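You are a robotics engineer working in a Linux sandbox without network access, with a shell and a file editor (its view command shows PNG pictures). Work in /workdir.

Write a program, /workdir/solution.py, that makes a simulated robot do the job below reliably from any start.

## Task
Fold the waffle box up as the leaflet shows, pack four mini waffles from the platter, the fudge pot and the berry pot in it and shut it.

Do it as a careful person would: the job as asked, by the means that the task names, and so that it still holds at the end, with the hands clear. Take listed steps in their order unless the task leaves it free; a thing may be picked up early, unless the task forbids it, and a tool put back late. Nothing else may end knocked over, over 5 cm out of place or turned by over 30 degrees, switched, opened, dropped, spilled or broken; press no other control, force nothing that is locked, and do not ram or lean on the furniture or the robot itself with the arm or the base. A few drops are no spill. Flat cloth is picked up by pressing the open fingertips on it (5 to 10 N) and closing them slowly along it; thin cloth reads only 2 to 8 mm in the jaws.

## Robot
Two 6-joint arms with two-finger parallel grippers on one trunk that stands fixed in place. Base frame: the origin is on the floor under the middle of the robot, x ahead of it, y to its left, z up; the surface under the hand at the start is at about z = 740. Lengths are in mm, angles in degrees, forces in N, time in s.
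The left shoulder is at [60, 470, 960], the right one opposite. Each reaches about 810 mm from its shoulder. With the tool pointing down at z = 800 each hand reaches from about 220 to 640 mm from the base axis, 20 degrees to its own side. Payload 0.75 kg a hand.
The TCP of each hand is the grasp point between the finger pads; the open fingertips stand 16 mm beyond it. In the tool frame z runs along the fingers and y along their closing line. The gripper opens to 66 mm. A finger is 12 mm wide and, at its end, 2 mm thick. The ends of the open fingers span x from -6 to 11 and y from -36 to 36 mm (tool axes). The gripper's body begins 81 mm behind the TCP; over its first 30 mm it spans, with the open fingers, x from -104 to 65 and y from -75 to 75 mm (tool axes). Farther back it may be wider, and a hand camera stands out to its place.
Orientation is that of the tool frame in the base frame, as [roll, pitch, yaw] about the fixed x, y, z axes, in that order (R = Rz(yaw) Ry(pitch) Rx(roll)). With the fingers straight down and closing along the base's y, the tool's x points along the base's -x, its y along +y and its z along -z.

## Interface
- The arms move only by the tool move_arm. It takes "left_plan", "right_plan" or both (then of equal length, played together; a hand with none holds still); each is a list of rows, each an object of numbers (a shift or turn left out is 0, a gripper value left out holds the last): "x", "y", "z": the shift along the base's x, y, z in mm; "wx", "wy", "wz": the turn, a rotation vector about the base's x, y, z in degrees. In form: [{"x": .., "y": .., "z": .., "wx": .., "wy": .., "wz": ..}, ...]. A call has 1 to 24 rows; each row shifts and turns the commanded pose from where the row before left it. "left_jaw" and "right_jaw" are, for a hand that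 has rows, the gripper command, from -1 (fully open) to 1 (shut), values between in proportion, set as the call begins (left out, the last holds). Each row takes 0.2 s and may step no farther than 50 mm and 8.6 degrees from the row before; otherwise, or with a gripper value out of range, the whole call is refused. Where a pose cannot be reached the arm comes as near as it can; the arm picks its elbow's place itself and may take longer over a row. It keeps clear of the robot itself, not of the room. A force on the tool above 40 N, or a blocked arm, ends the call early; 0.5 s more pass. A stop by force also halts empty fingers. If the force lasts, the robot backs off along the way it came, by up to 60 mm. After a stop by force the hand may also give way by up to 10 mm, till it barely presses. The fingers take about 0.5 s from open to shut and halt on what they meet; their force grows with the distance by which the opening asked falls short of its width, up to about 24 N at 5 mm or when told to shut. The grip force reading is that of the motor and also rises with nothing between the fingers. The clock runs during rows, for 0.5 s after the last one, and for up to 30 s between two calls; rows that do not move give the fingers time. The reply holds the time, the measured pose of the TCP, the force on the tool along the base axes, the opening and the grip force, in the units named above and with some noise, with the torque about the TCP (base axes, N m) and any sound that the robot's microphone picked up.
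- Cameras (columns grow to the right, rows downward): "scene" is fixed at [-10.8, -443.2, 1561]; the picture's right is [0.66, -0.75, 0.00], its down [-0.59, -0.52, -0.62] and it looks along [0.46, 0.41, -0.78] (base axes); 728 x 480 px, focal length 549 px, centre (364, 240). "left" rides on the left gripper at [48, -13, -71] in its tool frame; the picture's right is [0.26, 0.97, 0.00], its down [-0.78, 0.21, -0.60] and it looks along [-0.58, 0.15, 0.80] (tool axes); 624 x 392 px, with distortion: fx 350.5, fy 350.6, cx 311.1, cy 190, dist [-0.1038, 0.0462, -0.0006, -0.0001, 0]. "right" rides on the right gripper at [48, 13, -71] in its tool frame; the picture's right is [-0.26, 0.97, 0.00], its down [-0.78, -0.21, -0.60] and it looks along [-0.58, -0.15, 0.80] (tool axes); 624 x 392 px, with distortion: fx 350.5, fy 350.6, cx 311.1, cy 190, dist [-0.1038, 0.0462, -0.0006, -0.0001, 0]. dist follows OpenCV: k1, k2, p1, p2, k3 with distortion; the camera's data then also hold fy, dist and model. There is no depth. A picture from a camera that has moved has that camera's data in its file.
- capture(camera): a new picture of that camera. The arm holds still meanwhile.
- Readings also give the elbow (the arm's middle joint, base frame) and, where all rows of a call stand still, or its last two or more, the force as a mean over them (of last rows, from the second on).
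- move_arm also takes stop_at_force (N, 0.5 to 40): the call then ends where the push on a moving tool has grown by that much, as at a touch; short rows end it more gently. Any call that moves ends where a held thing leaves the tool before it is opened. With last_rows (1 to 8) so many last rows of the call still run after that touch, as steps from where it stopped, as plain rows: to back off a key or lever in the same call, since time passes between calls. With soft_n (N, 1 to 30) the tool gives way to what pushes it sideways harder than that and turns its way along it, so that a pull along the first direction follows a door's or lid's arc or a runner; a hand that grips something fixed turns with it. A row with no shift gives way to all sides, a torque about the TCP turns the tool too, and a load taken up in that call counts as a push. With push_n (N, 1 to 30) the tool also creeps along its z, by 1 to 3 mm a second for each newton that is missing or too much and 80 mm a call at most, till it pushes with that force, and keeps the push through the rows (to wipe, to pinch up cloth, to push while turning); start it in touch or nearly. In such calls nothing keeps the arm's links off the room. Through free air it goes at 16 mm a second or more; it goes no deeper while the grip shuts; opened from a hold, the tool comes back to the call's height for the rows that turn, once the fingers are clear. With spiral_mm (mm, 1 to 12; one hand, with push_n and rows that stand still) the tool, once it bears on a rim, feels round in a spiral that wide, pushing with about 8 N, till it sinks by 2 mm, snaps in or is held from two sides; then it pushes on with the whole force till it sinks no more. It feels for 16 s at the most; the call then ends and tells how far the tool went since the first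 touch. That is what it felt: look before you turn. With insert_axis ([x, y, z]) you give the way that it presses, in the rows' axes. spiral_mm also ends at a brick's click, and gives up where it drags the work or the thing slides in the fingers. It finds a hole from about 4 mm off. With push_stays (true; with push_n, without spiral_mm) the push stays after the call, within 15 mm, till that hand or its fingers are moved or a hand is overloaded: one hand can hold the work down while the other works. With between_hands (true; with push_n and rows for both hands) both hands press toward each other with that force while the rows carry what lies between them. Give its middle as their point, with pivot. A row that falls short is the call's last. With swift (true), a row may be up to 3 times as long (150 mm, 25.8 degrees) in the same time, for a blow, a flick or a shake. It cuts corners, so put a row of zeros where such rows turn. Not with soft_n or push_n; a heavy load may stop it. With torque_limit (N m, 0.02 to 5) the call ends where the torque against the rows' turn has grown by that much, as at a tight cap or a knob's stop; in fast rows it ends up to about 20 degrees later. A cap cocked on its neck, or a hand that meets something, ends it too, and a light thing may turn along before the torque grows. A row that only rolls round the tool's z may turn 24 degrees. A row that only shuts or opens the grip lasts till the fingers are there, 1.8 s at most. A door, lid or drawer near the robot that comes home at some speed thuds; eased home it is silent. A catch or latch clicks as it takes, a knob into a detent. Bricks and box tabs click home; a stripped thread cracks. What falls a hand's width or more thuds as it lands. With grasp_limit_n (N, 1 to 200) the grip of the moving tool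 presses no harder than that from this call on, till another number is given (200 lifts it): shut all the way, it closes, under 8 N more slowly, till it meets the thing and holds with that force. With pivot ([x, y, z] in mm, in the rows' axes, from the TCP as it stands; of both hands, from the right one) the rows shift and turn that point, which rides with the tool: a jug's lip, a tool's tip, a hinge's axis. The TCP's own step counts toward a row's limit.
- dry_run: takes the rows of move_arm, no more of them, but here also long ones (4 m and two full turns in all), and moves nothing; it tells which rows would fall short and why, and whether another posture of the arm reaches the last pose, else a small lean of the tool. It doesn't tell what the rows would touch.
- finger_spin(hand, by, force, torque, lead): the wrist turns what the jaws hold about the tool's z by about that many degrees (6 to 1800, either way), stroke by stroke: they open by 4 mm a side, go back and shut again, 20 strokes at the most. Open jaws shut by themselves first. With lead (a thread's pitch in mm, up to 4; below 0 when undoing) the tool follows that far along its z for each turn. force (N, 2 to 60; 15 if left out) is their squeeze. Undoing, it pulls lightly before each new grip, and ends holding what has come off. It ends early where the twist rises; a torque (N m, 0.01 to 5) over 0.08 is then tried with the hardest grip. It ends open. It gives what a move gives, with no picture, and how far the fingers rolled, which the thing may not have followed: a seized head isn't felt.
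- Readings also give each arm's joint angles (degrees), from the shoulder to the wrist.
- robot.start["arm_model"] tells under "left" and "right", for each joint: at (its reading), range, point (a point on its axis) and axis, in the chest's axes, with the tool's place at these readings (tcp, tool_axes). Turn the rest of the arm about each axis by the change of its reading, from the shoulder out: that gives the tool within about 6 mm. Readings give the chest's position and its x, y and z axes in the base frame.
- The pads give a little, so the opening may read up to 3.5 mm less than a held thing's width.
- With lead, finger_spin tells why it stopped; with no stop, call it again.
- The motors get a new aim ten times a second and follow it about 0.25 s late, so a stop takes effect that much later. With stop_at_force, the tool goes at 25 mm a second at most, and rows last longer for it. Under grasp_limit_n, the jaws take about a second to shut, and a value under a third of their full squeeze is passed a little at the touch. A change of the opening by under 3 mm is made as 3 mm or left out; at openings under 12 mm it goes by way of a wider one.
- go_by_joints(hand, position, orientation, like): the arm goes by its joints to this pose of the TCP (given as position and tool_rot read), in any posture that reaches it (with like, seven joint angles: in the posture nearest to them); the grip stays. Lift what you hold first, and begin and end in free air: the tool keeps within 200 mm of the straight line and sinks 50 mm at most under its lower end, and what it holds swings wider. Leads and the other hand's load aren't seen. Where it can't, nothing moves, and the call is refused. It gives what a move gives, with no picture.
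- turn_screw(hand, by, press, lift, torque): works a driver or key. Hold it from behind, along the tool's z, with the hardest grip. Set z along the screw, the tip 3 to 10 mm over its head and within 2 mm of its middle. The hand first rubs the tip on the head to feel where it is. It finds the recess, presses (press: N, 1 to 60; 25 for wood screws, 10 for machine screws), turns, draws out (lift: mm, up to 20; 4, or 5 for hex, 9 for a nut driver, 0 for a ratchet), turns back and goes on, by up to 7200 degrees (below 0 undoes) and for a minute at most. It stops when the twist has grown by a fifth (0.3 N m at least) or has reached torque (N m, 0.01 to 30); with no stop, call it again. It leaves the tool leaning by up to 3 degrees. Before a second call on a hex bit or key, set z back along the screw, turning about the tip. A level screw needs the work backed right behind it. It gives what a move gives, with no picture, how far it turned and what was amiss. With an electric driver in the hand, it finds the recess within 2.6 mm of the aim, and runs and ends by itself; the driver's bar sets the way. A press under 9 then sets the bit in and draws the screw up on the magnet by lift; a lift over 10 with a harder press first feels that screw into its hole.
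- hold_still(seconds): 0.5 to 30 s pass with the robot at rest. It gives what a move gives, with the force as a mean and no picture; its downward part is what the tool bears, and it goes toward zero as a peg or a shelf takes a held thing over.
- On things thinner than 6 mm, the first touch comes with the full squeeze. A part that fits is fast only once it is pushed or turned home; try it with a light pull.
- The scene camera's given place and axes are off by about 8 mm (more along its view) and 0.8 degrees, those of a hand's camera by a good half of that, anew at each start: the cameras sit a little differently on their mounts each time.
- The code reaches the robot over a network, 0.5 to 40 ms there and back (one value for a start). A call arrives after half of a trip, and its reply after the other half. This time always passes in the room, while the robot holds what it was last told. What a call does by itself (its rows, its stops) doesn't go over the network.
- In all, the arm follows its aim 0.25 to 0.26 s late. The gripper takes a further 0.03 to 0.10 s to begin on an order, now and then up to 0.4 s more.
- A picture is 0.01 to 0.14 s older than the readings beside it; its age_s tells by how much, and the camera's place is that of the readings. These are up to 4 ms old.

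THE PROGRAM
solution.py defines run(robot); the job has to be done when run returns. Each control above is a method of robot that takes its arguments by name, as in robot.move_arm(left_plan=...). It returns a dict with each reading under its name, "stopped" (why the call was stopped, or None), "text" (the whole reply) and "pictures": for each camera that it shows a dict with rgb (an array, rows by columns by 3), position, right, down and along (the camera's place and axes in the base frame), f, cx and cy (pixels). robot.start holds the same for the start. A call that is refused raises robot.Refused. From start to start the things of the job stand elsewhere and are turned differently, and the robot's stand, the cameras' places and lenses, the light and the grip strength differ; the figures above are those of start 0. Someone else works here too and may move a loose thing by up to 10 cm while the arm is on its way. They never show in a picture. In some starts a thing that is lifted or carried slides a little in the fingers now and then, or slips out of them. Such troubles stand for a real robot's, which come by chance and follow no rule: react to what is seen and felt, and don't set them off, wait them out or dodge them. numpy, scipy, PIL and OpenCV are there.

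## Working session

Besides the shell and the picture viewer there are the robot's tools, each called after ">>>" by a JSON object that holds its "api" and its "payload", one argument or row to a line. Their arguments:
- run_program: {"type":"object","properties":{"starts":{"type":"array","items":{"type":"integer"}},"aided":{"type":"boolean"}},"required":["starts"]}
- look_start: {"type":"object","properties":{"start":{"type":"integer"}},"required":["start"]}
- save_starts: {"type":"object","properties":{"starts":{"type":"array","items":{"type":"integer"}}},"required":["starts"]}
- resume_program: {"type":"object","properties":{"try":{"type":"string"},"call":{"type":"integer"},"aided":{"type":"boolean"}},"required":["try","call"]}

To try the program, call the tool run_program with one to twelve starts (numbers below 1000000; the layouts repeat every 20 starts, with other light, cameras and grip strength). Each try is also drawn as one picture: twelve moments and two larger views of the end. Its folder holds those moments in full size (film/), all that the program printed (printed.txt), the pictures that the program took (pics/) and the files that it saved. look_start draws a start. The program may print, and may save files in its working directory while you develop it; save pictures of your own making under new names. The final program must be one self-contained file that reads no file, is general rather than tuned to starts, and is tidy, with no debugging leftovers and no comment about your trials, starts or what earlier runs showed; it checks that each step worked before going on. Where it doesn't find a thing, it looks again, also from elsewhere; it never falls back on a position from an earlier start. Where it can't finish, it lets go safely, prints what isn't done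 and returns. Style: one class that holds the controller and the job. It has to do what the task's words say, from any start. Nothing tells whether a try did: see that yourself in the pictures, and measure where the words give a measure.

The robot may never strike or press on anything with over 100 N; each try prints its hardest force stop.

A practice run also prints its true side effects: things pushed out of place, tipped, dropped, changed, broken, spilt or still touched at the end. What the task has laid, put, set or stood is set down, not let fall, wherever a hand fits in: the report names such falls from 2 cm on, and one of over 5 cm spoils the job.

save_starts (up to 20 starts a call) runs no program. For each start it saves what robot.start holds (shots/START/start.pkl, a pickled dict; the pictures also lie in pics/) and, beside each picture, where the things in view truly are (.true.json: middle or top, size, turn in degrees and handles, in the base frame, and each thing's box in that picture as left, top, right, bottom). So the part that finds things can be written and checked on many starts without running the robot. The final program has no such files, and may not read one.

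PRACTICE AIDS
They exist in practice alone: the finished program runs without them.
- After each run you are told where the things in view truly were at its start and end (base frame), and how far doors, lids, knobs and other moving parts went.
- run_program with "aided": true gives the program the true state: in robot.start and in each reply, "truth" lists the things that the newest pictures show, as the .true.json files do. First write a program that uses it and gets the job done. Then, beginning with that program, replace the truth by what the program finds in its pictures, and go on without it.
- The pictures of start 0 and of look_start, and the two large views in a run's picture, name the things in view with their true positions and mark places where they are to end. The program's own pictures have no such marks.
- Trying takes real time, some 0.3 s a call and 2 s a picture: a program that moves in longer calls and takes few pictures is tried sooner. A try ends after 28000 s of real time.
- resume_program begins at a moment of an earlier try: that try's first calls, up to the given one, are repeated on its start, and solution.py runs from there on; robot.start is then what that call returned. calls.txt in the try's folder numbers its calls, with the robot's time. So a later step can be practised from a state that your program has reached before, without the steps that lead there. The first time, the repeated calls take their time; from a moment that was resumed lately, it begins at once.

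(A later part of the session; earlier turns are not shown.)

>>> {"api": "resume_program", "payload": {
  "try": "040_start3",
  "call": 228,
  "aided": true
}}

```text
start 3: the program ran to its end; ended at 406 s after 52 calls; force stops 0; side effects: wx box is still touched; picture: runs/043_start3/film.png
truly, at the start (base frame, mm): waffle box middle [473.0, 55.0, 741.0], turned -14.0 degrees; mini waffle middle [399.0, -221.0, 758.0], turned -96.0 degrees; waffle box inside top [473.0, 56.0, 743.0], turned -14.0 degrees; mini waffle middle [387.0, -305.0, 758.0], turned -101.0 degrees; mini waffle middle [472.0, -317.0, 758.0], turned -95.0 degrees; mini waffle middle [484.0, -234.0, 758.0], turned -100.0 degrees; fudge pot middle [569.0, -246.0, 764.0], turned -89.0 degrees; berry pot middle [557.0, -329.0, 764.0], turned -109.0 degrees; waffle box left side middle [359.0, 84.0, 741.0], turned to 0.0 degrees (shut 90.0, open 0.0); waffle box left front ear middle [329.0, -35.0, 741.0], turned to -0.0 degrees (shut 90.0, open 0.0); platter middle [477.0, -275.0, 744.0], turned -98.0 degrees; waffle box front wall middle [442.0, -64.0, 741.0], turned to -0.0 degrees (shut 90.0, open 0.0); waffle box wall top middle [435.0, -92.0, 741.0], turned to -0.0 degrees (shut 90.0, open 0.0); waffle box inner wall middle [428.0, -119.0, 741.0], turned to 0.0 degrees (shut 90.0, open 0.0); waffle box left back ear middle [389.0, 202.0, 741.0], turned to 0.0 degrees (shut 90.0, open 0.0); waffle box back wall middle [503.0, 173.0, 741.0], turned to -0.0 degrees (shut 90.0, open 0.0)
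truly, at the end (base frame, mm): waffle box middle [366.0, 66.0, 741.0], turned 0.0 degrees; mini waffle middle [399.0, -221.0, 758.0], turned -96.0 degrees; waffle box inside top [366.0, 68.0, 743.0], turned 0.0 degrees; mini waffle middle [387.0, -305.0, 758.0], turned -101.0 degrees; mini waffle middle [472.0, -317.0, 758.0], turned -95.0 degrees; mini waffle middle [484.0, -234.0, 758.0], turned -100.0 degrees; fudge pot middle [569.0, -246.0, 764.0], turned -89.0 degrees; berry pot middle [557.0, -329.0, 764.0], turned -109.0 degrees; waffle box front wall middle [366.0, -56.0, 742.0], turned to 0.3 degrees (shut 90.0, open 0.0); waffle box left front ear middle [297.0, -30.0, 773.0], turned to 83.2 degrees (shut 90.0, open 0.0); waffle box inner wall middle [366.0, -93.0, 767.0], turned to 76.1 degrees (shut 90.0, open 0.0); waffle box back wall middle [366.0, 188.0, 741.0], turned to 0.1 degrees (shut 90.0, open 0.0); waffle box right front ear middle [438.0, -32.0, 775.0], turned to 79.8 degrees (shut 90.0, open 0.0); waffle box wall top middle [366.0, -85.0, 742.0], turned to 3.1 degrees (shut 90.0, open 0.0); waffle box left side middle [268.0, 66.0, 766.0], turned to 76.1 degrees (shut 90.0, open 0.0); waffle box right side middle [465.0, 66.0, 766.0], turned to 72.5 degrees (shut 90.0, open 0.0)
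truly, parts that move: waffle box left side turns from 90 (shut) to 0 (open) degrees: 0 at the start, 0 to 76.1 on the way, 76.1 at the end; waffle box left front ear turns from 90 (shut) to 0 (open) degrees: -0 at the start, -0 to 83.4 on the way, 83.2 at the end; waffle box front wall turns from 90 (shut) to 0 (open) degrees: -0 at the start, -0 to 7.2 on the way, 0.3 at the end; waffle box wall top turns from 90 (shut) to 0 (open) degrees: -0 at the start, -0 to 12.9 on the way, 3.1 at the end; waffle box inner wall turns from 90 (shut) to 0 (open) degrees: 0 at the start, 0 to 130.2 on the way, 76.1 at the end; waffle box left back ear turns from 90 (shut) to 0 (open) degrees: 0 at the start, -1 to 0 on the way, -1 at the end; waffle box back wall turns from 90 (shut) to 0 (open) degrees: -0 at the start, -0 to 0.1 on the way, 0.1 at the end; waffle box right front ear turns from 90 (shut) to 0 (open) degrees: 80.1 at the start, 79.8 to 80.1 on the way, 79.8 at the end
in rise r -15,-156,6 -15,-191,6 F 1,-1,-2 g 35.4 0
in rise r -15,-159,9 -15,-186,9 F 1,1,-2 g 27.0 1
in rise r -15,-159,14 -15,-179,14 F 2,1,-3 g 20.3 2
in rise r -16,-161,15 -16,-175,15 F -3,-5,3 g 13.9 2
in rise r -16,-159,16 -16,-168,16 F -2,-4,2 g 8.4 1
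in rise r -16,-155,17 F -3,-6,2 g 2.3 14
   (376.5,88.4,1.1|0) in=71 top=13 fw=5 Nfe=83 Ffe=80 N=76 F=72
carried r -15,-153,20 F 3,5,-3 g 2.3 14   (364.9,68.2,-0.5|0) in=69 top=12 fw=6 Nfe=83 Ffe=80 N=76 F=72
bent r -14,-147,12 F -3,-8,3 g 2.3 15   (366.3,69.7,-0.9|0) in=105 top=13 Nfe=83 Ffe=80 N=76 F=72
  rest (366.2,65.6,-0.3|0) in=62 top=4 N=76 Nfe=83 F=72
MARK e043 call 254
5 r -3,-163,43 -3,-200,17 F -3,-3,2 g 45.2 0   (366.2,66.0,-0.1|0) in=73 top=5 N=76 F=72 Nfe=83 Ffe=80
12 r -1,-144,54 -1,-178,23 F -2,-3,2 g 44.9 0   (366.2,66.0,-0.1|0) in=89 top=8 fw=7 Nfe=83 Ffe=80 N=76 F=72
25 r -4,-131,59 -3,-160,24 F -1,-1,2 g 45.5 1   (366.0,66.0,0.0|0) in=69 Nfe=83 Ffe=80 N=76 F=72 top=4
40 r 1,-118,66 1,-147,31 F -1,-5,3 g 45.5 1   (366.0,66.0,0.0|0) in=92 top=8 fw=5 Ffe=80 Nfe=83 N=76 F=72
55 r 3,-103,65 2,-133,30 F -2,-8,3 g 45.8 1   (366.0,66.0,0.0|0) in=119 top=12 fw=7 Ffe=80 Nfe=83 N=76 F=72
70 r 2,-85,63 2,-120,34 F -0,-5,2 g 45.5 1   (366.0,66.2,-0.0|0) in=128 fw=6 top=11 Ffe=80 Nfe=83 N=76 F=72
80 r 2,-73,61 1,-111,37 F -2,-6,1 g 45.5 1   (366.0,66.2,-0.0|0) in=130 fw=6 top=11 Ffe=80 Nfe=83 N=76 F=72
88 r -5,-60,53 -5,-102,36 F -3,-4,-0 g 45.2 0   (366.0,66.2,-0.0|0) Nfe=83 in=77 Ffe=80 top=3 N=76 F=72
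MARK f043 call 280
```

```bash
cd /workdir; wc -l dev/*.py; cat dev/lib.py
```

```text
   47 dev/boxmodel.py
   37 dev/cam.py
  122 dev/ctl.py
  115 dev/exp.py
   60 dev/fit.py
  103 dev/lib.py
   16 dev/mont.py
    7 dev/plot.py
   18 dev/reach.py
   15 dev/t1.py
   38 dev/t2.py
   40 dev/t3.py
   18 dev/t4.py
   17 dev/t5.py
   14 dev/t6.py
   23 dev/t7.py
   13 dev/t8.py
  703 total
import numpy as np, time, pickle
from scipy.spatial.transform import Rotation as Rot
np.set_printoptions(precision=1,suppress=True,linewidth=200)
def R_of(rpy): return Rot.from_euler('xyz', rpy, degrees=True).as_matrix()
def rv(v): return Rot.from_rotvec(v,degrees=True).as_matrix()
def logR(R): return Rot.from_matrix(R).as_rotvec(degrees=True)
Rx=lambda a: rv([a,0,0]); Ry=lambda a: rv([0,a,0]); Rz=lambda a: rv([0,0,a])
D=R_of([180,0,180])
def unit(v): v=np.array(v,float); return v/np.linalg.norm(v)
def axes(z,y):
    z=unit(z); y=np.array(y,float); y=unit(y-z*(y@z)); return np.c_[np.cross(y,z),y,z]
def point(az,tilt,roll=0):
    """tool leaning: z has horizontal part toward azimuth az; roll 0: closing line level, camera below"""
    return Rz(az)@Ry(-tilt)@D@Rz(roll)
HANDS=('left','right')
SG={'left':-1,'right':1}
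LO=np.array([-175,-104,2,-175,-105,-175.]); HI=np.array([175,70,178,175,126,175.])
def fk(h,q):
    g=SG[h]; A=Rz(g*q[0]); e=np.array([60,-470*g,960.])+A@Ry(q[1])@np.array([60,0,300.])
    F=A@Ry(q[1]+q[2]); w=e+F[:,2]*300; R=F@Rz(g*q[3])@Ry(q[4])@Rz(g*q[5])
    return w+R[:,2]*199.7,R
def ik(h,p,R,near=None):
    g=SG[h]; w=np.array(p)-199.7*R[:,2]-np.array([60,-470*g,960.]); r=np.hypot(w[0],w[1]); L=np.linalg.norm(w); U=np.hypot(60,300)
    if L>U+300-0.5: return None
    az=np.degrees(np.arctan2(w[1],w[0])); th=np.degrees(np.arctan2(r,w[2]))
    a=np.degrees(np.arccos((U*U+L*L-9e4)/(2*U*L))); b=np.degrees(np.arccos((9e4+L*L-U*U)/(600*L)))
    q2=th-a-11.31; f=th+b; M=(Rz(az)@Ry(f)).T@R
    sols=[]
    for s_ in (1,-1):
        q=np.array([g*az,q2,f-q2,g*np.degrees(np.arctan2(s_*M[1,2],s_*M[0,2])),s_*np.degrees(np.arccos(np.clip(M[2,2],-1,1))),g*np.degrees(np.arctan2(s_*M[2,1],-s_*M[2,0]))])
        if near is not None: q[[3,5]]=near[[3,5]]+(q[[3,5]]-near[[3,5]]+180)%360-180
        sols.append(q)
    return sols[0] if near is None else min(sols,key=lambda q:np.abs(q-near).sum())
def margin(q): return -99 if q is None else min((q-LO).min(),(HI-q).min())
class Dev:
    def __init__(s,robot,cmd=None):
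        s.robot=robot; s.r=robot.start; s.log=[]
        s.truth={}; s.note(robot.start)
        if 'left_position' not in s.r: s.r=robot.hold_still(seconds=0.5)
        s.cmd=cmd or {h:[s.pos(h),s.rot(h)] for h in HANDS}
    def note(s,r):
        for t in r.get('truth',[]) or []: s.truth[t['name'].replace('waffle box ','')]=t
    def pos(s,h): return np.array(s.r[h+'_position'])
    def rot(s,h): return R_of(s.r[h+'_tool_rot'])
    def q(s,h): return np.delete(np.array(s.r[h+'_joint angles']),2)
    def force(s,h): return np.array(s.r[h+'_contact_force'])
    def cap(s,c):
        r=s.robot.capture(camera=c); s.note(r)
        s.log.append((c,{k:v for k,v in r['pictures'][c].items()},{k:v for k,v in s.r.items() if k not in('pictures','truth')},r.get('truth')))
        return r['pictures'][c]
    def save(s): pickle.dump(s.log,open('log.pkl','wb'))
    def state(s,tag='',cam='scene'):
        r=s.robot.capture(camera=cam); s.note(r)
        T={t['name'].replace('waffle box ',''):t for t in r['truth']}
        b=T.get('waffle box')
        print('  STATE',tag,b and (b['centre'],b['yaw'],b['tilt']),{''.join(w[0] for w in n.split())+('g' if 'wing' in n else ''):t['now'] for n,t in T.items() if 'now' in t and abs(t['now'])>0.5})
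    def box(s):
        b=s.truth['waffle box']; return np.array([*b['centre'][:2],740.]),Rz(b['yaw']),b['yaw']
    def move(s,v=30,w=7,quiet=False,hold=0,**kw):
        paths={h:kw.pop(h) for h in HANDS if h in kw}
        for h in paths:
            if not isinstance(paths[h],list): paths[h]=[paths[h]]
        rows={h:[] for h in paths}; cur={h:list(s.cmd[h]) for h in paths}
        for i in range(max([len(p) for p in paths.values()])):
            st={}
            for h,p in paths.items():
                P,R=p[min(i,len(p)-1)]; P=cur[h][0] if P is None else np.array(P,float); R=cur[h][1] if R is None else R
                st[h]=(P-cur[h][0],logR(R@cur[h][1].T)); cur[h]=[P,R]
            n=int(max([1]+[np.ceil(max(np.linalg.norm(d)/v,np.linalg.norm(o)/w)) for d,o in st.values()]))
            for h,(d,o) in st.items(): rows[h]+=[dict(zip(('x','y','z','wx','wy','wz'),map(float,np.r_[d,o]/n)))]*n
        for h in rows: rows[h]+=[{}]*hold
        N=len(next(iter(rows.values())))
        for h in rows:
            P,R=s.cmd[h]; q=s.q(h)
            for k,row in enumerate(rows[h]):
                P=P+[row.get(a,0) for a in 'xyz']; R=rv([row.get('w'+a,0) for a in 'xyz'])@R; q=ik(h,P,R,q)
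                if margin(q)<1: raise RuntimeError(f'{h} row {k}/{N} unreachable {P} {q}')
        for i in range(0,N,24):
            s.r=s.robot.move_arm(**{h+'_plan':rows[h][i:i+24] for h in rows},**kw)
            if s.r['stopped']: break
        for h in paths:
            s.cmd[h]=cur[h]
            if not quiet: print(f"t{s.r['t']}",h,'cmd',cur[h][0],'err',s.pos(h)-cur[h][0],logR(s.rot(h)@cur[h][1].T),'F',s.force(h),'gap',s.r[h+'_finger_gap'],s.r[h+'_finger_force'],'q',s.q(h).round().astype(int))
        extra=[k for k in s.r if 'sound' in k or 'heard' in k]
        extra+=[k for k in s.r if k not in extra and not any(k.startswith(a) for a in ('left_','right_','chest','left joints','right joints')) and k not in('stopped','text','t','truth','pictures')]
        for k in extra: print('  SOUND',k,s.r[k])
        if s.r['stopped']:
            print('  STOPPED',s.r['stopped'])
            for h in paths: s.cmd[h]=[s.pos(h),s.rot(h)]
        return s.r
    def by(s,h,d,**kw): return s.move(**{h:(s.cmd[h][0]+np.array(d,float),None)},**kw)
    def jmove(s,**kw):
        tg={h:kw.pop(h) for h in HANDS if h in kw}; Q={}
        for h,(p,R) in tg.items():
            q0=ik(h,*s.cmd[h],s.q(h)); q1=ik(h,p,R)
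            if margin(q1)<1: raise RuntimeError(f'{h} unreachable {p} {q1}')
            Q[h]=(q0,q1)
        n=1
        while True:
            P={h:[fk(h,a+(b-a)*k/n) for k in range(n+1)] for h,(a,b) in Q.items()}
            if all(np.linalg.norm(u[0]-v[0])<40 and np.linalg.norm(logR(u[1]@v[1].T))<8 for p in P.values() for u,v in zip(p,p[1:])): break
            n+=1
        return s.move(v=45,w=8.4,**{h:p[1:] for h,p in P.items()},**kw)
```

```bash
cd /workdir; cat dev/ctl.py; cat dev/exp.py; cat solution.py
```

```text
from lib import *
SAG=np.array([0,.132,.156,1.1,.66,2.]); PLAY=np.array([.16,.19,.21,.17,.2,.15]); PLAYT=np.array([0,.072,.031,0,.1,0])
FLEX=np.array([0,0,0,0,.3,0]); LEVER=np.radians([600,600,450,100,200,20])
def load(h,q):
    g=SG[h]; A=Rz(g*q[0]); u=A@Ry(q[1])@np.array([60,0,300.]); F=A@Ry(q[1]+q[2]); G=F@Rz(g*q[3]); R=G@Ry(q[4])@Rz(g*q[5])
    m=lambda v,a: (a[1]*v[0]-a[0]*v[1])*9.81e-3
    hand=0.82*R@[-12,0,80]; fore=1.28*F[:,2]*300+hand; up=2.1*u+fore
    return np.array([0,m(up,A[:,1]),m(fore,A[:,1]),m(hand,g*F[:,2]),m(hand,G[:,1]),m(hand,g*R[:,2])])
GIVE=np.array([.6,.22,.2,1.1,.5,2.5])
def torque(h,q,F,at):
    g=SG[h]; A=Rz(g*q[0]); s0=np.array([60,-470*g,960.]); e=s0+A@Ry(q[1])@np.array([60,0,300.]); B=A@Ry(q[1]+q[2]); w=e+B[:,2]*300; G=B@Rz(g*q[3]); R=G@Ry(q[4])@Rz(g*q[5])
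    p=w+R@(np.array(at)+[0,0,199.7])
    return np.array([a@np.cross(p-o,F) for a,o in ((g*A[:,2],s0),(A[:,1],s0),(A[:,1],e),(g*B[:,2],w),(G[:,1],w),(g*R[:,2],w))])/1000
KNOWN={(473,55):({'left':[-0.39,-0.19,0.28,0.68,-0.15,-2.88],'right':[-0.93,-0.26,0.04,2.87,0.29,-2.36]},(471.65,54.9,-14.12))}
def tip(p,R,y=0,x=3.5): return np.array(p,float)-R@np.array([x,y,16.]),R
class Count:
    def __init__(c,robot): c._r=robot; c.n=0; c.Refused=robot.Refused; c.start=robot.start
    def __getattr__(c,k):
        f=getattr(c._r,k)
        def g(**kw): c.n+=1; return f(**kw)
        return g
class Ctl(Dev):
    def __init__(s,robot,state=None,calls=None):
        s.robot=robot=Count(robot); s.r=robot.start; s.log=[]; s.truth={}; s.note(robot.start)
        if state:
            s.__dict__.update(pickle.load(open(state,'rb'))); robot.n=calls or s.calls; return
        s.off,s.pose=KNOWN[tuple(int(v) for v in s.truth['waffle box']['centre'][:2])]
        s.cmd={}; s.aim={}; s.sign={h:np.zeros(6) for h in HANDS}; s.bias={h:np.zeros(6) for h in HANDS}
        for h in HANDS:
            p=[350,-SG[h]*300,980]
            s.r=robot.go_by_joints(hand=h,position=p,orientation=[180,0,180]); s.cmd[h]=[np.array(p,float),D]
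        for h in HANDS: s.aim[h]=s.qt(h)
        s.calls=2; s.F={h:np.zeros(3) for h in HANDS}; s.at={h:np.array([1.5,0,16]) for h in HANDS}; s.eff={h:s.aim[h] for h in HANDS}
    def mark(s,name):
        import os; s.calls=s.robot.n; name+=os.path.basename(os.getcwd())[:3]
        pickle.dump({k:getattr(s,k) for k in ('off','pose','cmd','aim','sign','bias','truth','r','calls','F','at','eff')},open(f'/workdir/marks/{name}.pkl','wb')); print('MARK',name,'call',s.calls)
    def W(s,x,y,z): return np.array([*s.pose[:2],740.])+Rz(s.pose[2])@np.array([x,y,z],float)
    def Bx(s,p): return Rz(-s.pose[2])@(np.array(p)-[*s.pose[:2],740.])
    def qt(s,h):
        q=s.q(h); q2=ik(h,s.pos(h),s.rot(h),q); q=q2 if q2 is not None and np.abs(q2-q).max()<.3 else q
        return q+s.off[h]+FLEX*load(h,q)
    def now(s,h): return fk(h,s.qt(h))
    def goal(s,h): return fk(h,s.aim[h])
    def tipnow(s,h,y=0): p,R=s.now(h); return s.Bx(p+R@[3.5,y,16])
    def order(s,h,q,e):
        T=load(h,q); return fk(h,e-s.off[h]-(FLEX+SAG)*T+s.sign[h]*(PLAY+PLAYT*np.abs(T))+s.bias[h])
    def play(s,Q,hold=0,quiet=True,F={},**kw):
        rows={}; cmds={}
        for h,qs in Q.items():
            rows[h]=[]; cmds[h]=[]; cur=s.cmd[h]; prev=s.eff[h]; F0=s.F[h]; s.F[h]=np.array(F.get(h,F0),float)
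            for i,q in enumerate(qs):
                e=q+GIVE*torque(h,q,F0+(s.F[h]-F0)*(i+1)/len(qs),s.at[h])
                if margin(q)<1: raise RuntimeError(f'{h} unreachable {q}')
                dq=e-prev; flip=(np.abs(dq)>0.01)&(np.sign(dq)!=s.sign[h]); s.sign[h]=np.where(flip,np.sign(dq),s.sign[h]); s.bias[h]=s.bias[h]*np.exp(-np.abs(dq)/3); prev=e
                nxt=s.order(h,q,e); d=nxt[0]-cur[0]; o=logR(nxt[1]@cur[1].T); k=min(1,49/max(1e-9,np.linalg.norm(d)),8.5/max(1e-9,np.linalg.norm(o)))
                cur=[cur[0]+d*k,rv(o*k)@cur[1]]; rows[h].append(dict(zip(('x','y','z','wx','wy','wz'),map(float,np.r_[d,o]*k)))); cmds[h].append(cur)
            rows[h]+=[{}]*hold; s.aim[h]=q; s.eff[h]=e; s.cmd[h]=cur
        N=len(next(iter(rows.values())))
        for i in range(0,N,24):
            s.r=s.robot.move_arm(**{h+'_plan':rows[h][i:i+24] for h in rows},**kw)
            for k in s.r:
                if not k.startswith(('left_','right_','chest','left joints','right joints')) and k not in('stopped','text','t','truth','pictures','stops so far'): print('  NOTE',k,s.r[k])
            if s.r['stopped']: break
        if s.r['stopped'] and 'left the tool' in s.r['text'] and not kw.get('again'):
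            for h in Q: s.cmd[h]=[s.pos(h),s.rot(h)]
            return s.play({h:[s.aim[h]]*2 for h in Q},F=s.F)
        if s.r['stopped']:
            for h in Q: s.aim[h]=s.eff[h]=s.qt(h); s.bias[h]*=0; s.sign[h]=np.zeros(6); s.F[h]=np.zeros(3); s.cmd[h]=list(s.order(h,s.aim[h],s.aim[h]))
        if not quiet:
            for h in Q: s.show(h)
    def show(s,h):
        (p,R),(P,G)=s.now(h),s.goal(h)
        print(f"t{s.r['t']}",h[0],'tip',s.Bx(p+R@[3.5,0,16]),'err',Rz(-s.pose[2])@(p+R@[3.5,0,16]-P-G@[3.5,0,16]),'F',(Rz(-s.pose[2])@s.force(h)).round().astype(int),'gap',s.r[h+'_finger_gap'],'q',s.q(h).round().astype(int))
    def move(s,v=25,w=6,rows=1,**kw):
        paths={h:kw.pop(h) for h in HANDS if h in kw}
        paths={h:p if isinstance(p,list) else [p] for h,p in paths.items()}
        Q={h:[] for h in paths}; cur={h:s.goal(h) for h in paths}
        for i in range(max(len(p) for p in paths.values())):
            st={}
            for h,p in paths.items():
                P,R=p[min(i,len(p)-1)]; P=cur[h][0] if P is None else np.array(P,float); R=cur[h][1] if R is None else R
                st[h]=(cur[h],P-cur[h][0],logR(R@cur[h][1].T)); cur[h]=(P,R)
            n=int(max([rows]+[np.ceil(max(np.linalg.norm(d)/v,np.linalg.norm(o)/w)) for _,d,o in st.values()]))
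            for h,((p0,R0),d,o) in st.items():
                for k in range(1,n+1):
                    q=ik(h,p0+d*k/n,rv(o*k/n)@R0,Q[h][-1] if Q[h] else s.aim[h])
                    if margin(q)<1: raise RuntimeError(f'{h} unreachable {p0+d*k/n} {q}')
                    Q[h].append(q)
        s.play(Q,**kw)
    def jmove(s,**kw):
        Q={}
        for h in HANDS:
            if h in kw:
                q1=ik(h,*kw.pop(h))
                if margin(q1)<1: raise RuntimeError(f'{h} unreachable {q1}')
                Q[h]=(s.aim[h],q1)
        n=1
        while True:
            P={h:[fk(h,a+(b-a)*k/n) for k in range(n+1)] for h,(a,b) in Q.items()}
            if all(np.linalg.norm(u[0]-v[0])<35 and np.linalg.norm(logR(u[1]@v[1].T))<7.5 for p in P.values() for u,v in zip(p,p[1:])): break
            n+=1
        s.play({h:[a+(b-a)*k/n for k in range(1,n+1)] for h,(a,b) in Q.items()},**kw)
    def settle(s,*hands,tol=0.8,n=4,quiet=True):
        for it in range(n):
            todo=[h for h in hands if np.linalg.norm(s.now(h)[0]-s.goal(h)[0])>tol]
            if not todo: break
            for h in todo:
                e=s.aim[h]-s.qt(h); act=np.abs(e)*LEVER>0.3; same=np.sign(e)==s.sign[h]
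                s.bias[h]=np.where(act,np.where(same,s.bias[h]+e,0.5*s.bias[h]),s.bias[h]); s.sign[h]=np.where(act,np.sign(e),s.sign[h])
            s.play({h:[s.aim[h]] for h in todo},quiet=quiet)
    def by(s,h,d,**kw): return s.move(**{h:(s.goal(h)[0]+Rz(s.pose[2])@np.array(d,float),None)},**kw)
    def pt(s,az,tilt,roll=0): return point(az+s.pose[2],tilt,roll)
    def state(s,tag='',cam='scene'):
        s.cap(cam); T={t['name'].replace('waffle box ',''):t for t in s.log[-1][3]}
        b=T.get('waffle box')
        print('  STATE',tag,b and (b['centre'],b['yaw'],b['tilt']),{''.join(w[0] for w in n.split())+('g' if 'wing' in n else ''):t['now'] for n,t in T.items() if 'now' in t and abs(t['now'])>0.5})
    def refresh(s):
        b=s.truth['waffle box']; s.pose=(b['centre'][0]-1.2,b['centre'][1],b['yaw'])
    def spat(s,x,y,z,az,tilt,roll=90,gap=66):
        R=s.pt(az,tilt,roll); return tip(s.W(x,y,z),R,y=-np.sign(R[2,1])*gap/2,x=1.5)
    def low(s,h):
        p,R=s.now(h); return s.Bx(p+R@[1.5,-np.sign(R[2,1])*s.r[h+'_finger_gap']/2,16])
from ctl import *
PIV={'left side':(-91.7,0),'right side':(91.7,0),'front wall':(0,-96.7),'back wall':(0,96.7)}
SHORT={'left side':'N','right side':'F','left front ear':'Nfe','right front ear':'Ffe','left back ear':'Nbe','right back ear':'Fbe','front wall':'fw','wall top':'top','inner wall':'in','back wall':'bw','lid':'lid','lid flap':'flap','left lid wing':'Nw','right lid wing':'Fw'}
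class Exp(Ctl):
    def look(s,tag='',cams=('scene',),quiet=False):
        T={}
        for c in cams:
            s.cap(c); T.update({t['name'].replace('waffle box ',''):t for t in s.log[-1][3]})
        A=[];B=[]
        for n,p in PIV.items():
            if n in T: A.append(p); B.append(T[n]['pivot'][:2])
        b=T.get('waffle box')
        if b:
            A.append((1.2,0)); B.append(b['centre'][:2]); A=np.array(A,float); B=np.array(B,float); a=A-A.mean(0); c=B-B.mean(0)
            y0=np.radians(b['yaw']); w=1e4
            yaw=np.arctan2((a[:,0]*c[:,1]-a[:,1]*c[:,0]).sum()+w*.3*np.sin(y0),(a*c).sum()+w*.3*np.cos(y0))
            o=B.mean(0)-Rz(np.degrees(yaw))[:2,:2]@A.mean(0); s.seen=(o[0],o[1],np.degrees(yaw))
        s.ang={SHORT[n]:t['now'] for n,t in s.truth.items() if n in SHORT}
        if not quiet: print(' ',tag,b and '(%.1f,%.1f,%.1f|%d)'%(*s.seen,b['tilt']),' '.join(f"{SHORT[n]}={t['now']:.0f}" for n,t in T.items() if n in SHORT and abs(t['now'])>1.5))
    def sync(s,tag='',**kw): s.look(tag,**kw); s.pose=s.seen
    def jaw(s,h,gap,limit=200,**kw): s.move(**{h:(None,None),h+'_jaw':1-gap/33},grasp_limit_n=limit,quiet=True,**kw)
    def gap(s,h): return s.r[h+'_finger_gap']
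    def rep(s,h,tag='',cams=None):
        p,R=s.now(h); g=s.gap(h)
        I=lambda v:','.join('%.0f'%x for x in v)
        print(tag,h[0],*[I(s.Bx(p+R@[1.5,k*g/2,16])) for k in (1,-1)[:1+(g>5)]],'F',I(Rz(-s.pose[2])@s.force(h)),'g',g,'%.0f'%s.r[h+'_finger_force'],end='')
        if cams is None: print()
        else: s.look('',cams)
    def up(s,h,z=60): s.move(**{h:(s.goal(h)[0]+[0,0,z],None)},quiet=True)
    def drag(s,target,N=10):
        R={'left':point(-45,10,0),'right':point(50,25,0)}; a={'left':(-30,190),'right':(-30,-110)}
        at={h:np.array([7.,0,16]) for h in HANDS}; s.at.update(at)
        P=lambda z: {h:tip(s.W(*a[h],z),R[h],x=7) for h in HANDS}
        s.jmove(**P(50),left_jaw=1,right_jaw=1); s.move(**P(12)); s.move(**P(4),v=4)
        s.move(**P(4),F={h:(0,0,-N) for h in HANDS},rows=3)
        p0=np.array(s.pose); A=P(4); way=[]
        for f in np.linspace(0,1,5)[1:]:
            s.pose=p0+(np.array(target)-p0)*f; way.append(P(4))
        F={h:unit(way[-1][h][0]-A[h][0])*0.45*N+[0,0,-N] for h in HANDS}
        s.move(**A,F=F,rows=2)
        s.move(**{h:[w[h] for w in way] for h in HANDS},v=10)
        s.rep('left'); s.rep('right')
        s.move(**P(4),F={h:(0,0,0) for h in HANDS},rows=2); s.move(**P(70))
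        s.sync('dragged')
    def pinchpose(s,h,o,out,d,z,a,gap=66,flip=False):
        """inner tip d inside hinge point o (box xy); out: azimuth of the flat panel; a: outer finger raised"""
        B=Rz(s.pose[2]); u=Rz(out)@[1,0,0]; ax=np.cross(u,[0,0,1]); sg=-1 if flip else 1
        R=B@rv(ax*a)@axes([0,0,-1],u*sg)
        return tip(s.W(o[0]-d*u[0],o[1]-d*u[1],z),R,y=-sg*gap/2,x=1.5)
    def press(s,h,N,at=None,rows=4):
        if at is not None: s.at[h]=np.array(at,float)
        s.move(**{h:(None,None)},F={h:(0,0,-N)},rows=rows)
    def hold(s,h,x,y,R,N=20,gap=66,z=3):
        c=[np.array([a,b,16]) for a in (-6,8.5) for b in (-gap/2-2,gap/2+2)]
        k=np.array([(R@v)[2] for v in c]); at=np.mean([v for v,u in zip(c,k) if u<k.min()+.1],0)
        P=lambda dz:(s.W(x,y,z+dz)-R@at,R)
        s.jmove(**{h:P(65),h+'_jaw':1-gap/33}); s.move(**{h:P(8)}); s.move(**{h:P(0)},v=4); s.press(h,N,at=at)
    def V(s,*v): return Rz(s.pose[2])@np.array(v,float)
    def raise_panel(s,h,o,out,L,flip,tag='',cams=None,tilts=(24,38),d0=9):
        sg=-1 if flip else 1
        P=lambda dd,z,a,g:s.pinchpose(h,o,out,dd,z,a,g,flip)
        def at(g): s.at[h]=np.array([1.5,-sg*g/2,16])
        g=min(66,L+d0+6); a0=-np.degrees(3/g)
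        s.jmove(**{h:P(d0,70,a0,g),h+'_jaw':1-g/33}); s.move(**{h:P(d0,10,a0,g)}); s.settle(h); G=g
        for c,A in enumerate(tilts):
            dd=d0 if c==0 else 6; g=G
            at(g); s.move(**{h:P(dd,3,a0,g)},v=3); s.press(h,18)
            g=dd+L-(0 if c==0 else 1); at(g); s.move(**{h:P(dd,3,a0,g),h+'_jaw':1-(g-8)/33},grasp_limit_n=10 if c==0 else 14,rows=5)
            g=s.gap(h); at(g); s.rep(h,f'{tag} sq{c}',cams)
            s.move(**{h:[P(dd,3,a,g) for a in np.linspace(a0,A,9)[1:]]},w=2.5); s.rep(h,f'{tag} tilt{c}',cams)
            g=min(66,s.gap(h)+5); s.move(**{h:[P(dd,3,A-4,g),P(dd,3,A-8,g),P(dd,4,A-8,g)],h+'_jaw':1-g/33},F={h:(0,0,0)},grasp_limit_n=200,w=4)
            g=G; at(g); s.move(**{h:[P(dd,6,a,g) for a in np.linspace(A-8,0,4)],h+'_jaw':1-g/33},w=5)
            if cams: s.sync(f'{tag} back{c}',cams=cams)
    def rise(s,h,o,out,L,flip,th,tag='',cams=None):
        P=lambda dd,z,a,g:s.pinchpose(h,o,out,dd,z,a,g,flip)
        e=L*np.sin(np.radians(th)); g=L*np.cos(np.radians(th))+2
        s.move(**{h:P(2,3.5,0,s.gap(h))}); s.at[h]=np.array([1.5,0,16])
        s.move(**{h:P(1,3.5,0,g+1),h+'_jaw':1-(g+1)/33},F={h:(0,0,-3)},rows=3)
        for g in np.linspace(g,0,7)[1:]:
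            a=np.arctan2(e,g); r=L-np.hypot(e,g)
            s.move(**{h:P(-r*np.cos(a)+1.5*np.sin(a),3+r*np.sin(a),0,g+3),h+'_jaw':1-(g+3*(g>0))/33},rows=2); s.rep(h,f'{tag} rise',cams)
        return r
    def bendpose(s,o,out,flip,th,r):
        B=Rz(s.pose[2]); u=Rz(out)@[1,0,0]; ax=np.cross(u,[0,0,1]); R=B@rv(ax*(th-90))@axes([0,0,-1],u*(-1 if flip else 1))
        return s.W(o[0],o[1],1.5)-R@np.array([1.5,0,16+r]),R
    def carry(s,h,o,out,flip,r,target):
        p0=np.array(s.pose); way=[]
        for f in np.linspace(0,1,6)[1:]:
            s.pose=p0+(np.array(target)-p0)*f; way.append(s.bendpose(o,out,flip,90,r+.5))
        s.move(**{h:way},v=12,w=3,F={h:(0,0,0)})
    def bend(s,h,o,out,flip,r,A,T,tag='',cams=None):
        B=lambda a,r=r:s.bendpose(o,out,flip,a,r)
        s.move(**{h:[B(a) for a in np.linspace(90,A,8)[1:]]},w=4,F={h:(0,0,-5)}); s.rep(h,tag+' bent',cams)
        for t in (T/2,T/2): s.robot.hold_still(seconds=t)
        s.move(**{h:[B(a) for a in np.linspace(A,.6*A+3,8)[1:]]},w=5,F={h:(0,0,0)})
        s.move(**{h:B(.6*A+3),h+'_jaw':1-25/33},rows=3); s.move(**{h:B(.6*A+3,90)})
        if cams: s.sync(tag+' rest',cams=cams)
    def unhold(s,h,z=70):
        s.move(**{h:(None,None)},F={h:(0,0,0)},rows=2); s.up(h,z)
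    def park(s,h): s.jmove(**{h:((330,-SG[h]*330,930),D)})
    def ear(s,h,sx,sy,A=137,T=30,tag='',cams=None,lean=12,z=20,r=42,g=17):
        def P(a,z=z,g=g,back=0,k=1):
            ln=lean*np.clip(a/90,0,1)*k; a=np.radians(a); u=np.array([-sx*np.sin(a),sy*np.cos(a),0]); n=np.array([-sx*np.cos(a),-sy*np.sin(a),0])
            b=min(a,np.radians(122)); ub=np.array([-sx*np.sin(b),sy*np.cos(b),0])
            R=Rz(s.pose[2])@rv(np.cross([0,0,-1],n)*ln)@np.c_[ub,np.cross([0,0,-1],ub),[0,0,-1]]
            at=np.array([1.5,-np.sign(R[:,1]@s.V(*n))*g/2,16]); s.at[h]=at
            p=np.array([sx*94,sy*93.2,z])+u*r-n*(1.5+back)
            return s.W(*p)-R@at,R
        def F(a,f): a=np.radians(a); return s.V(-sx*np.cos(a),-sy*np.sin(a),0)*f
        s.jmove(**{h:P(0,100,30,15),h+'_jaw':1-30/33}); s.move(**{h:P(0,z,30,15)}); s.move(**{h:P(0,z,g,6),h+'_jaw':1-g/33},rows=2)
        for a0,a1 in ((0,45),(45,90),(90,A)):
            s.move(**{h:[P(a) for a in np.linspace(a0,a1,4)]},v=8,F={h:F(a1,a1/70)}); s.rep(h,f'{tag} {a1}',cams)
        s.robot.hold_still(seconds=T)
        s.move(**{h:[P(a) for a in np.linspace(A,85,5)[1:]]},v=10,F={h:(0,0,0)}); s.move(**{h:P(85,z,34,14),h+'_jaw':1-34/33},rows=2); s.move(**{h:P(85,100,34,14)})
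        if cams: s.sync(tag+' rest',cams=cams)
import sys; sys.path.insert(0,'/workdir/dev')
from exp import *
def run(robot):
    d=Exp(robot,'/workdir/marks/d040.pkl'); cams=['right','scene']
    h='right'; X=-15; o,out,flip=(X,-154.4),-90,True
    r=d.rise(h,o,out,48,flip,42,'in'); d.look('',cams)
    d.carry(h,o,out,flip,r,(365,70,0)); d.rep(h,'carried',cams)
    B=lambda a,r=r:d.bendpose(o,out,flip,a,r)
    d.move(right=[B(a) for a in (100,110,120)],w=4,F={h:(0,0,-5)}); d.rep(h,'bent',cams); d.robot.hold_still(seconds=10)
    d.move(right=[B(a) for a in (110,100,90,80)],w=4,F={h:(0,0,0)}); d.move(right=B(80),right_jaw=-.3,rows=3); d.up(h,70)
    d.hold('left',0,45,d.pt(-90,35,0),20); d.sync('rest',cams=cams)
    d.mark('e')
    def A(y,z,t,g):
        R=d.pt(90,t,0)@Rz(90); R=R if R[0,0]*d.goal(h)[1][0,0]>0 else R@Rz(180)
        at=np.array([1.5,np.sign((d.V(0,1,1))@R[:,1])*(g/2+1),16]); d.at[h]=at
        return d.W(0,y,z)-R@at,R
    def L(al,rel,s=38):
        a=np.radians(al); b=np.radians(al+rel); return -96.7-57.5*np.cos(a)-s*np.cos(b)-2*np.sin(b),1.5+57.5*np.sin(a)+s*np.sin(b)-2*np.cos(b)
    g=44
    d.move(right=A(-195,100,30,g),right_jaw=1-g/33); d.move(right=A(-195,32,30,g))
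    for al,rel,t in ((5,70,35),(12,90,42),(25,95,50),(40,95,50),(55,95,50),(70,95,40),(80,95,32),(88,100,22)):
        a=np.radians(al); d.move(right=A(*L(al,rel),t,g),F={h:d.V(0,np.cos(a*.8),-np.sin(a*.8))*3},v=8); d.rep(h,al,cams)
    d.mark('f')
```

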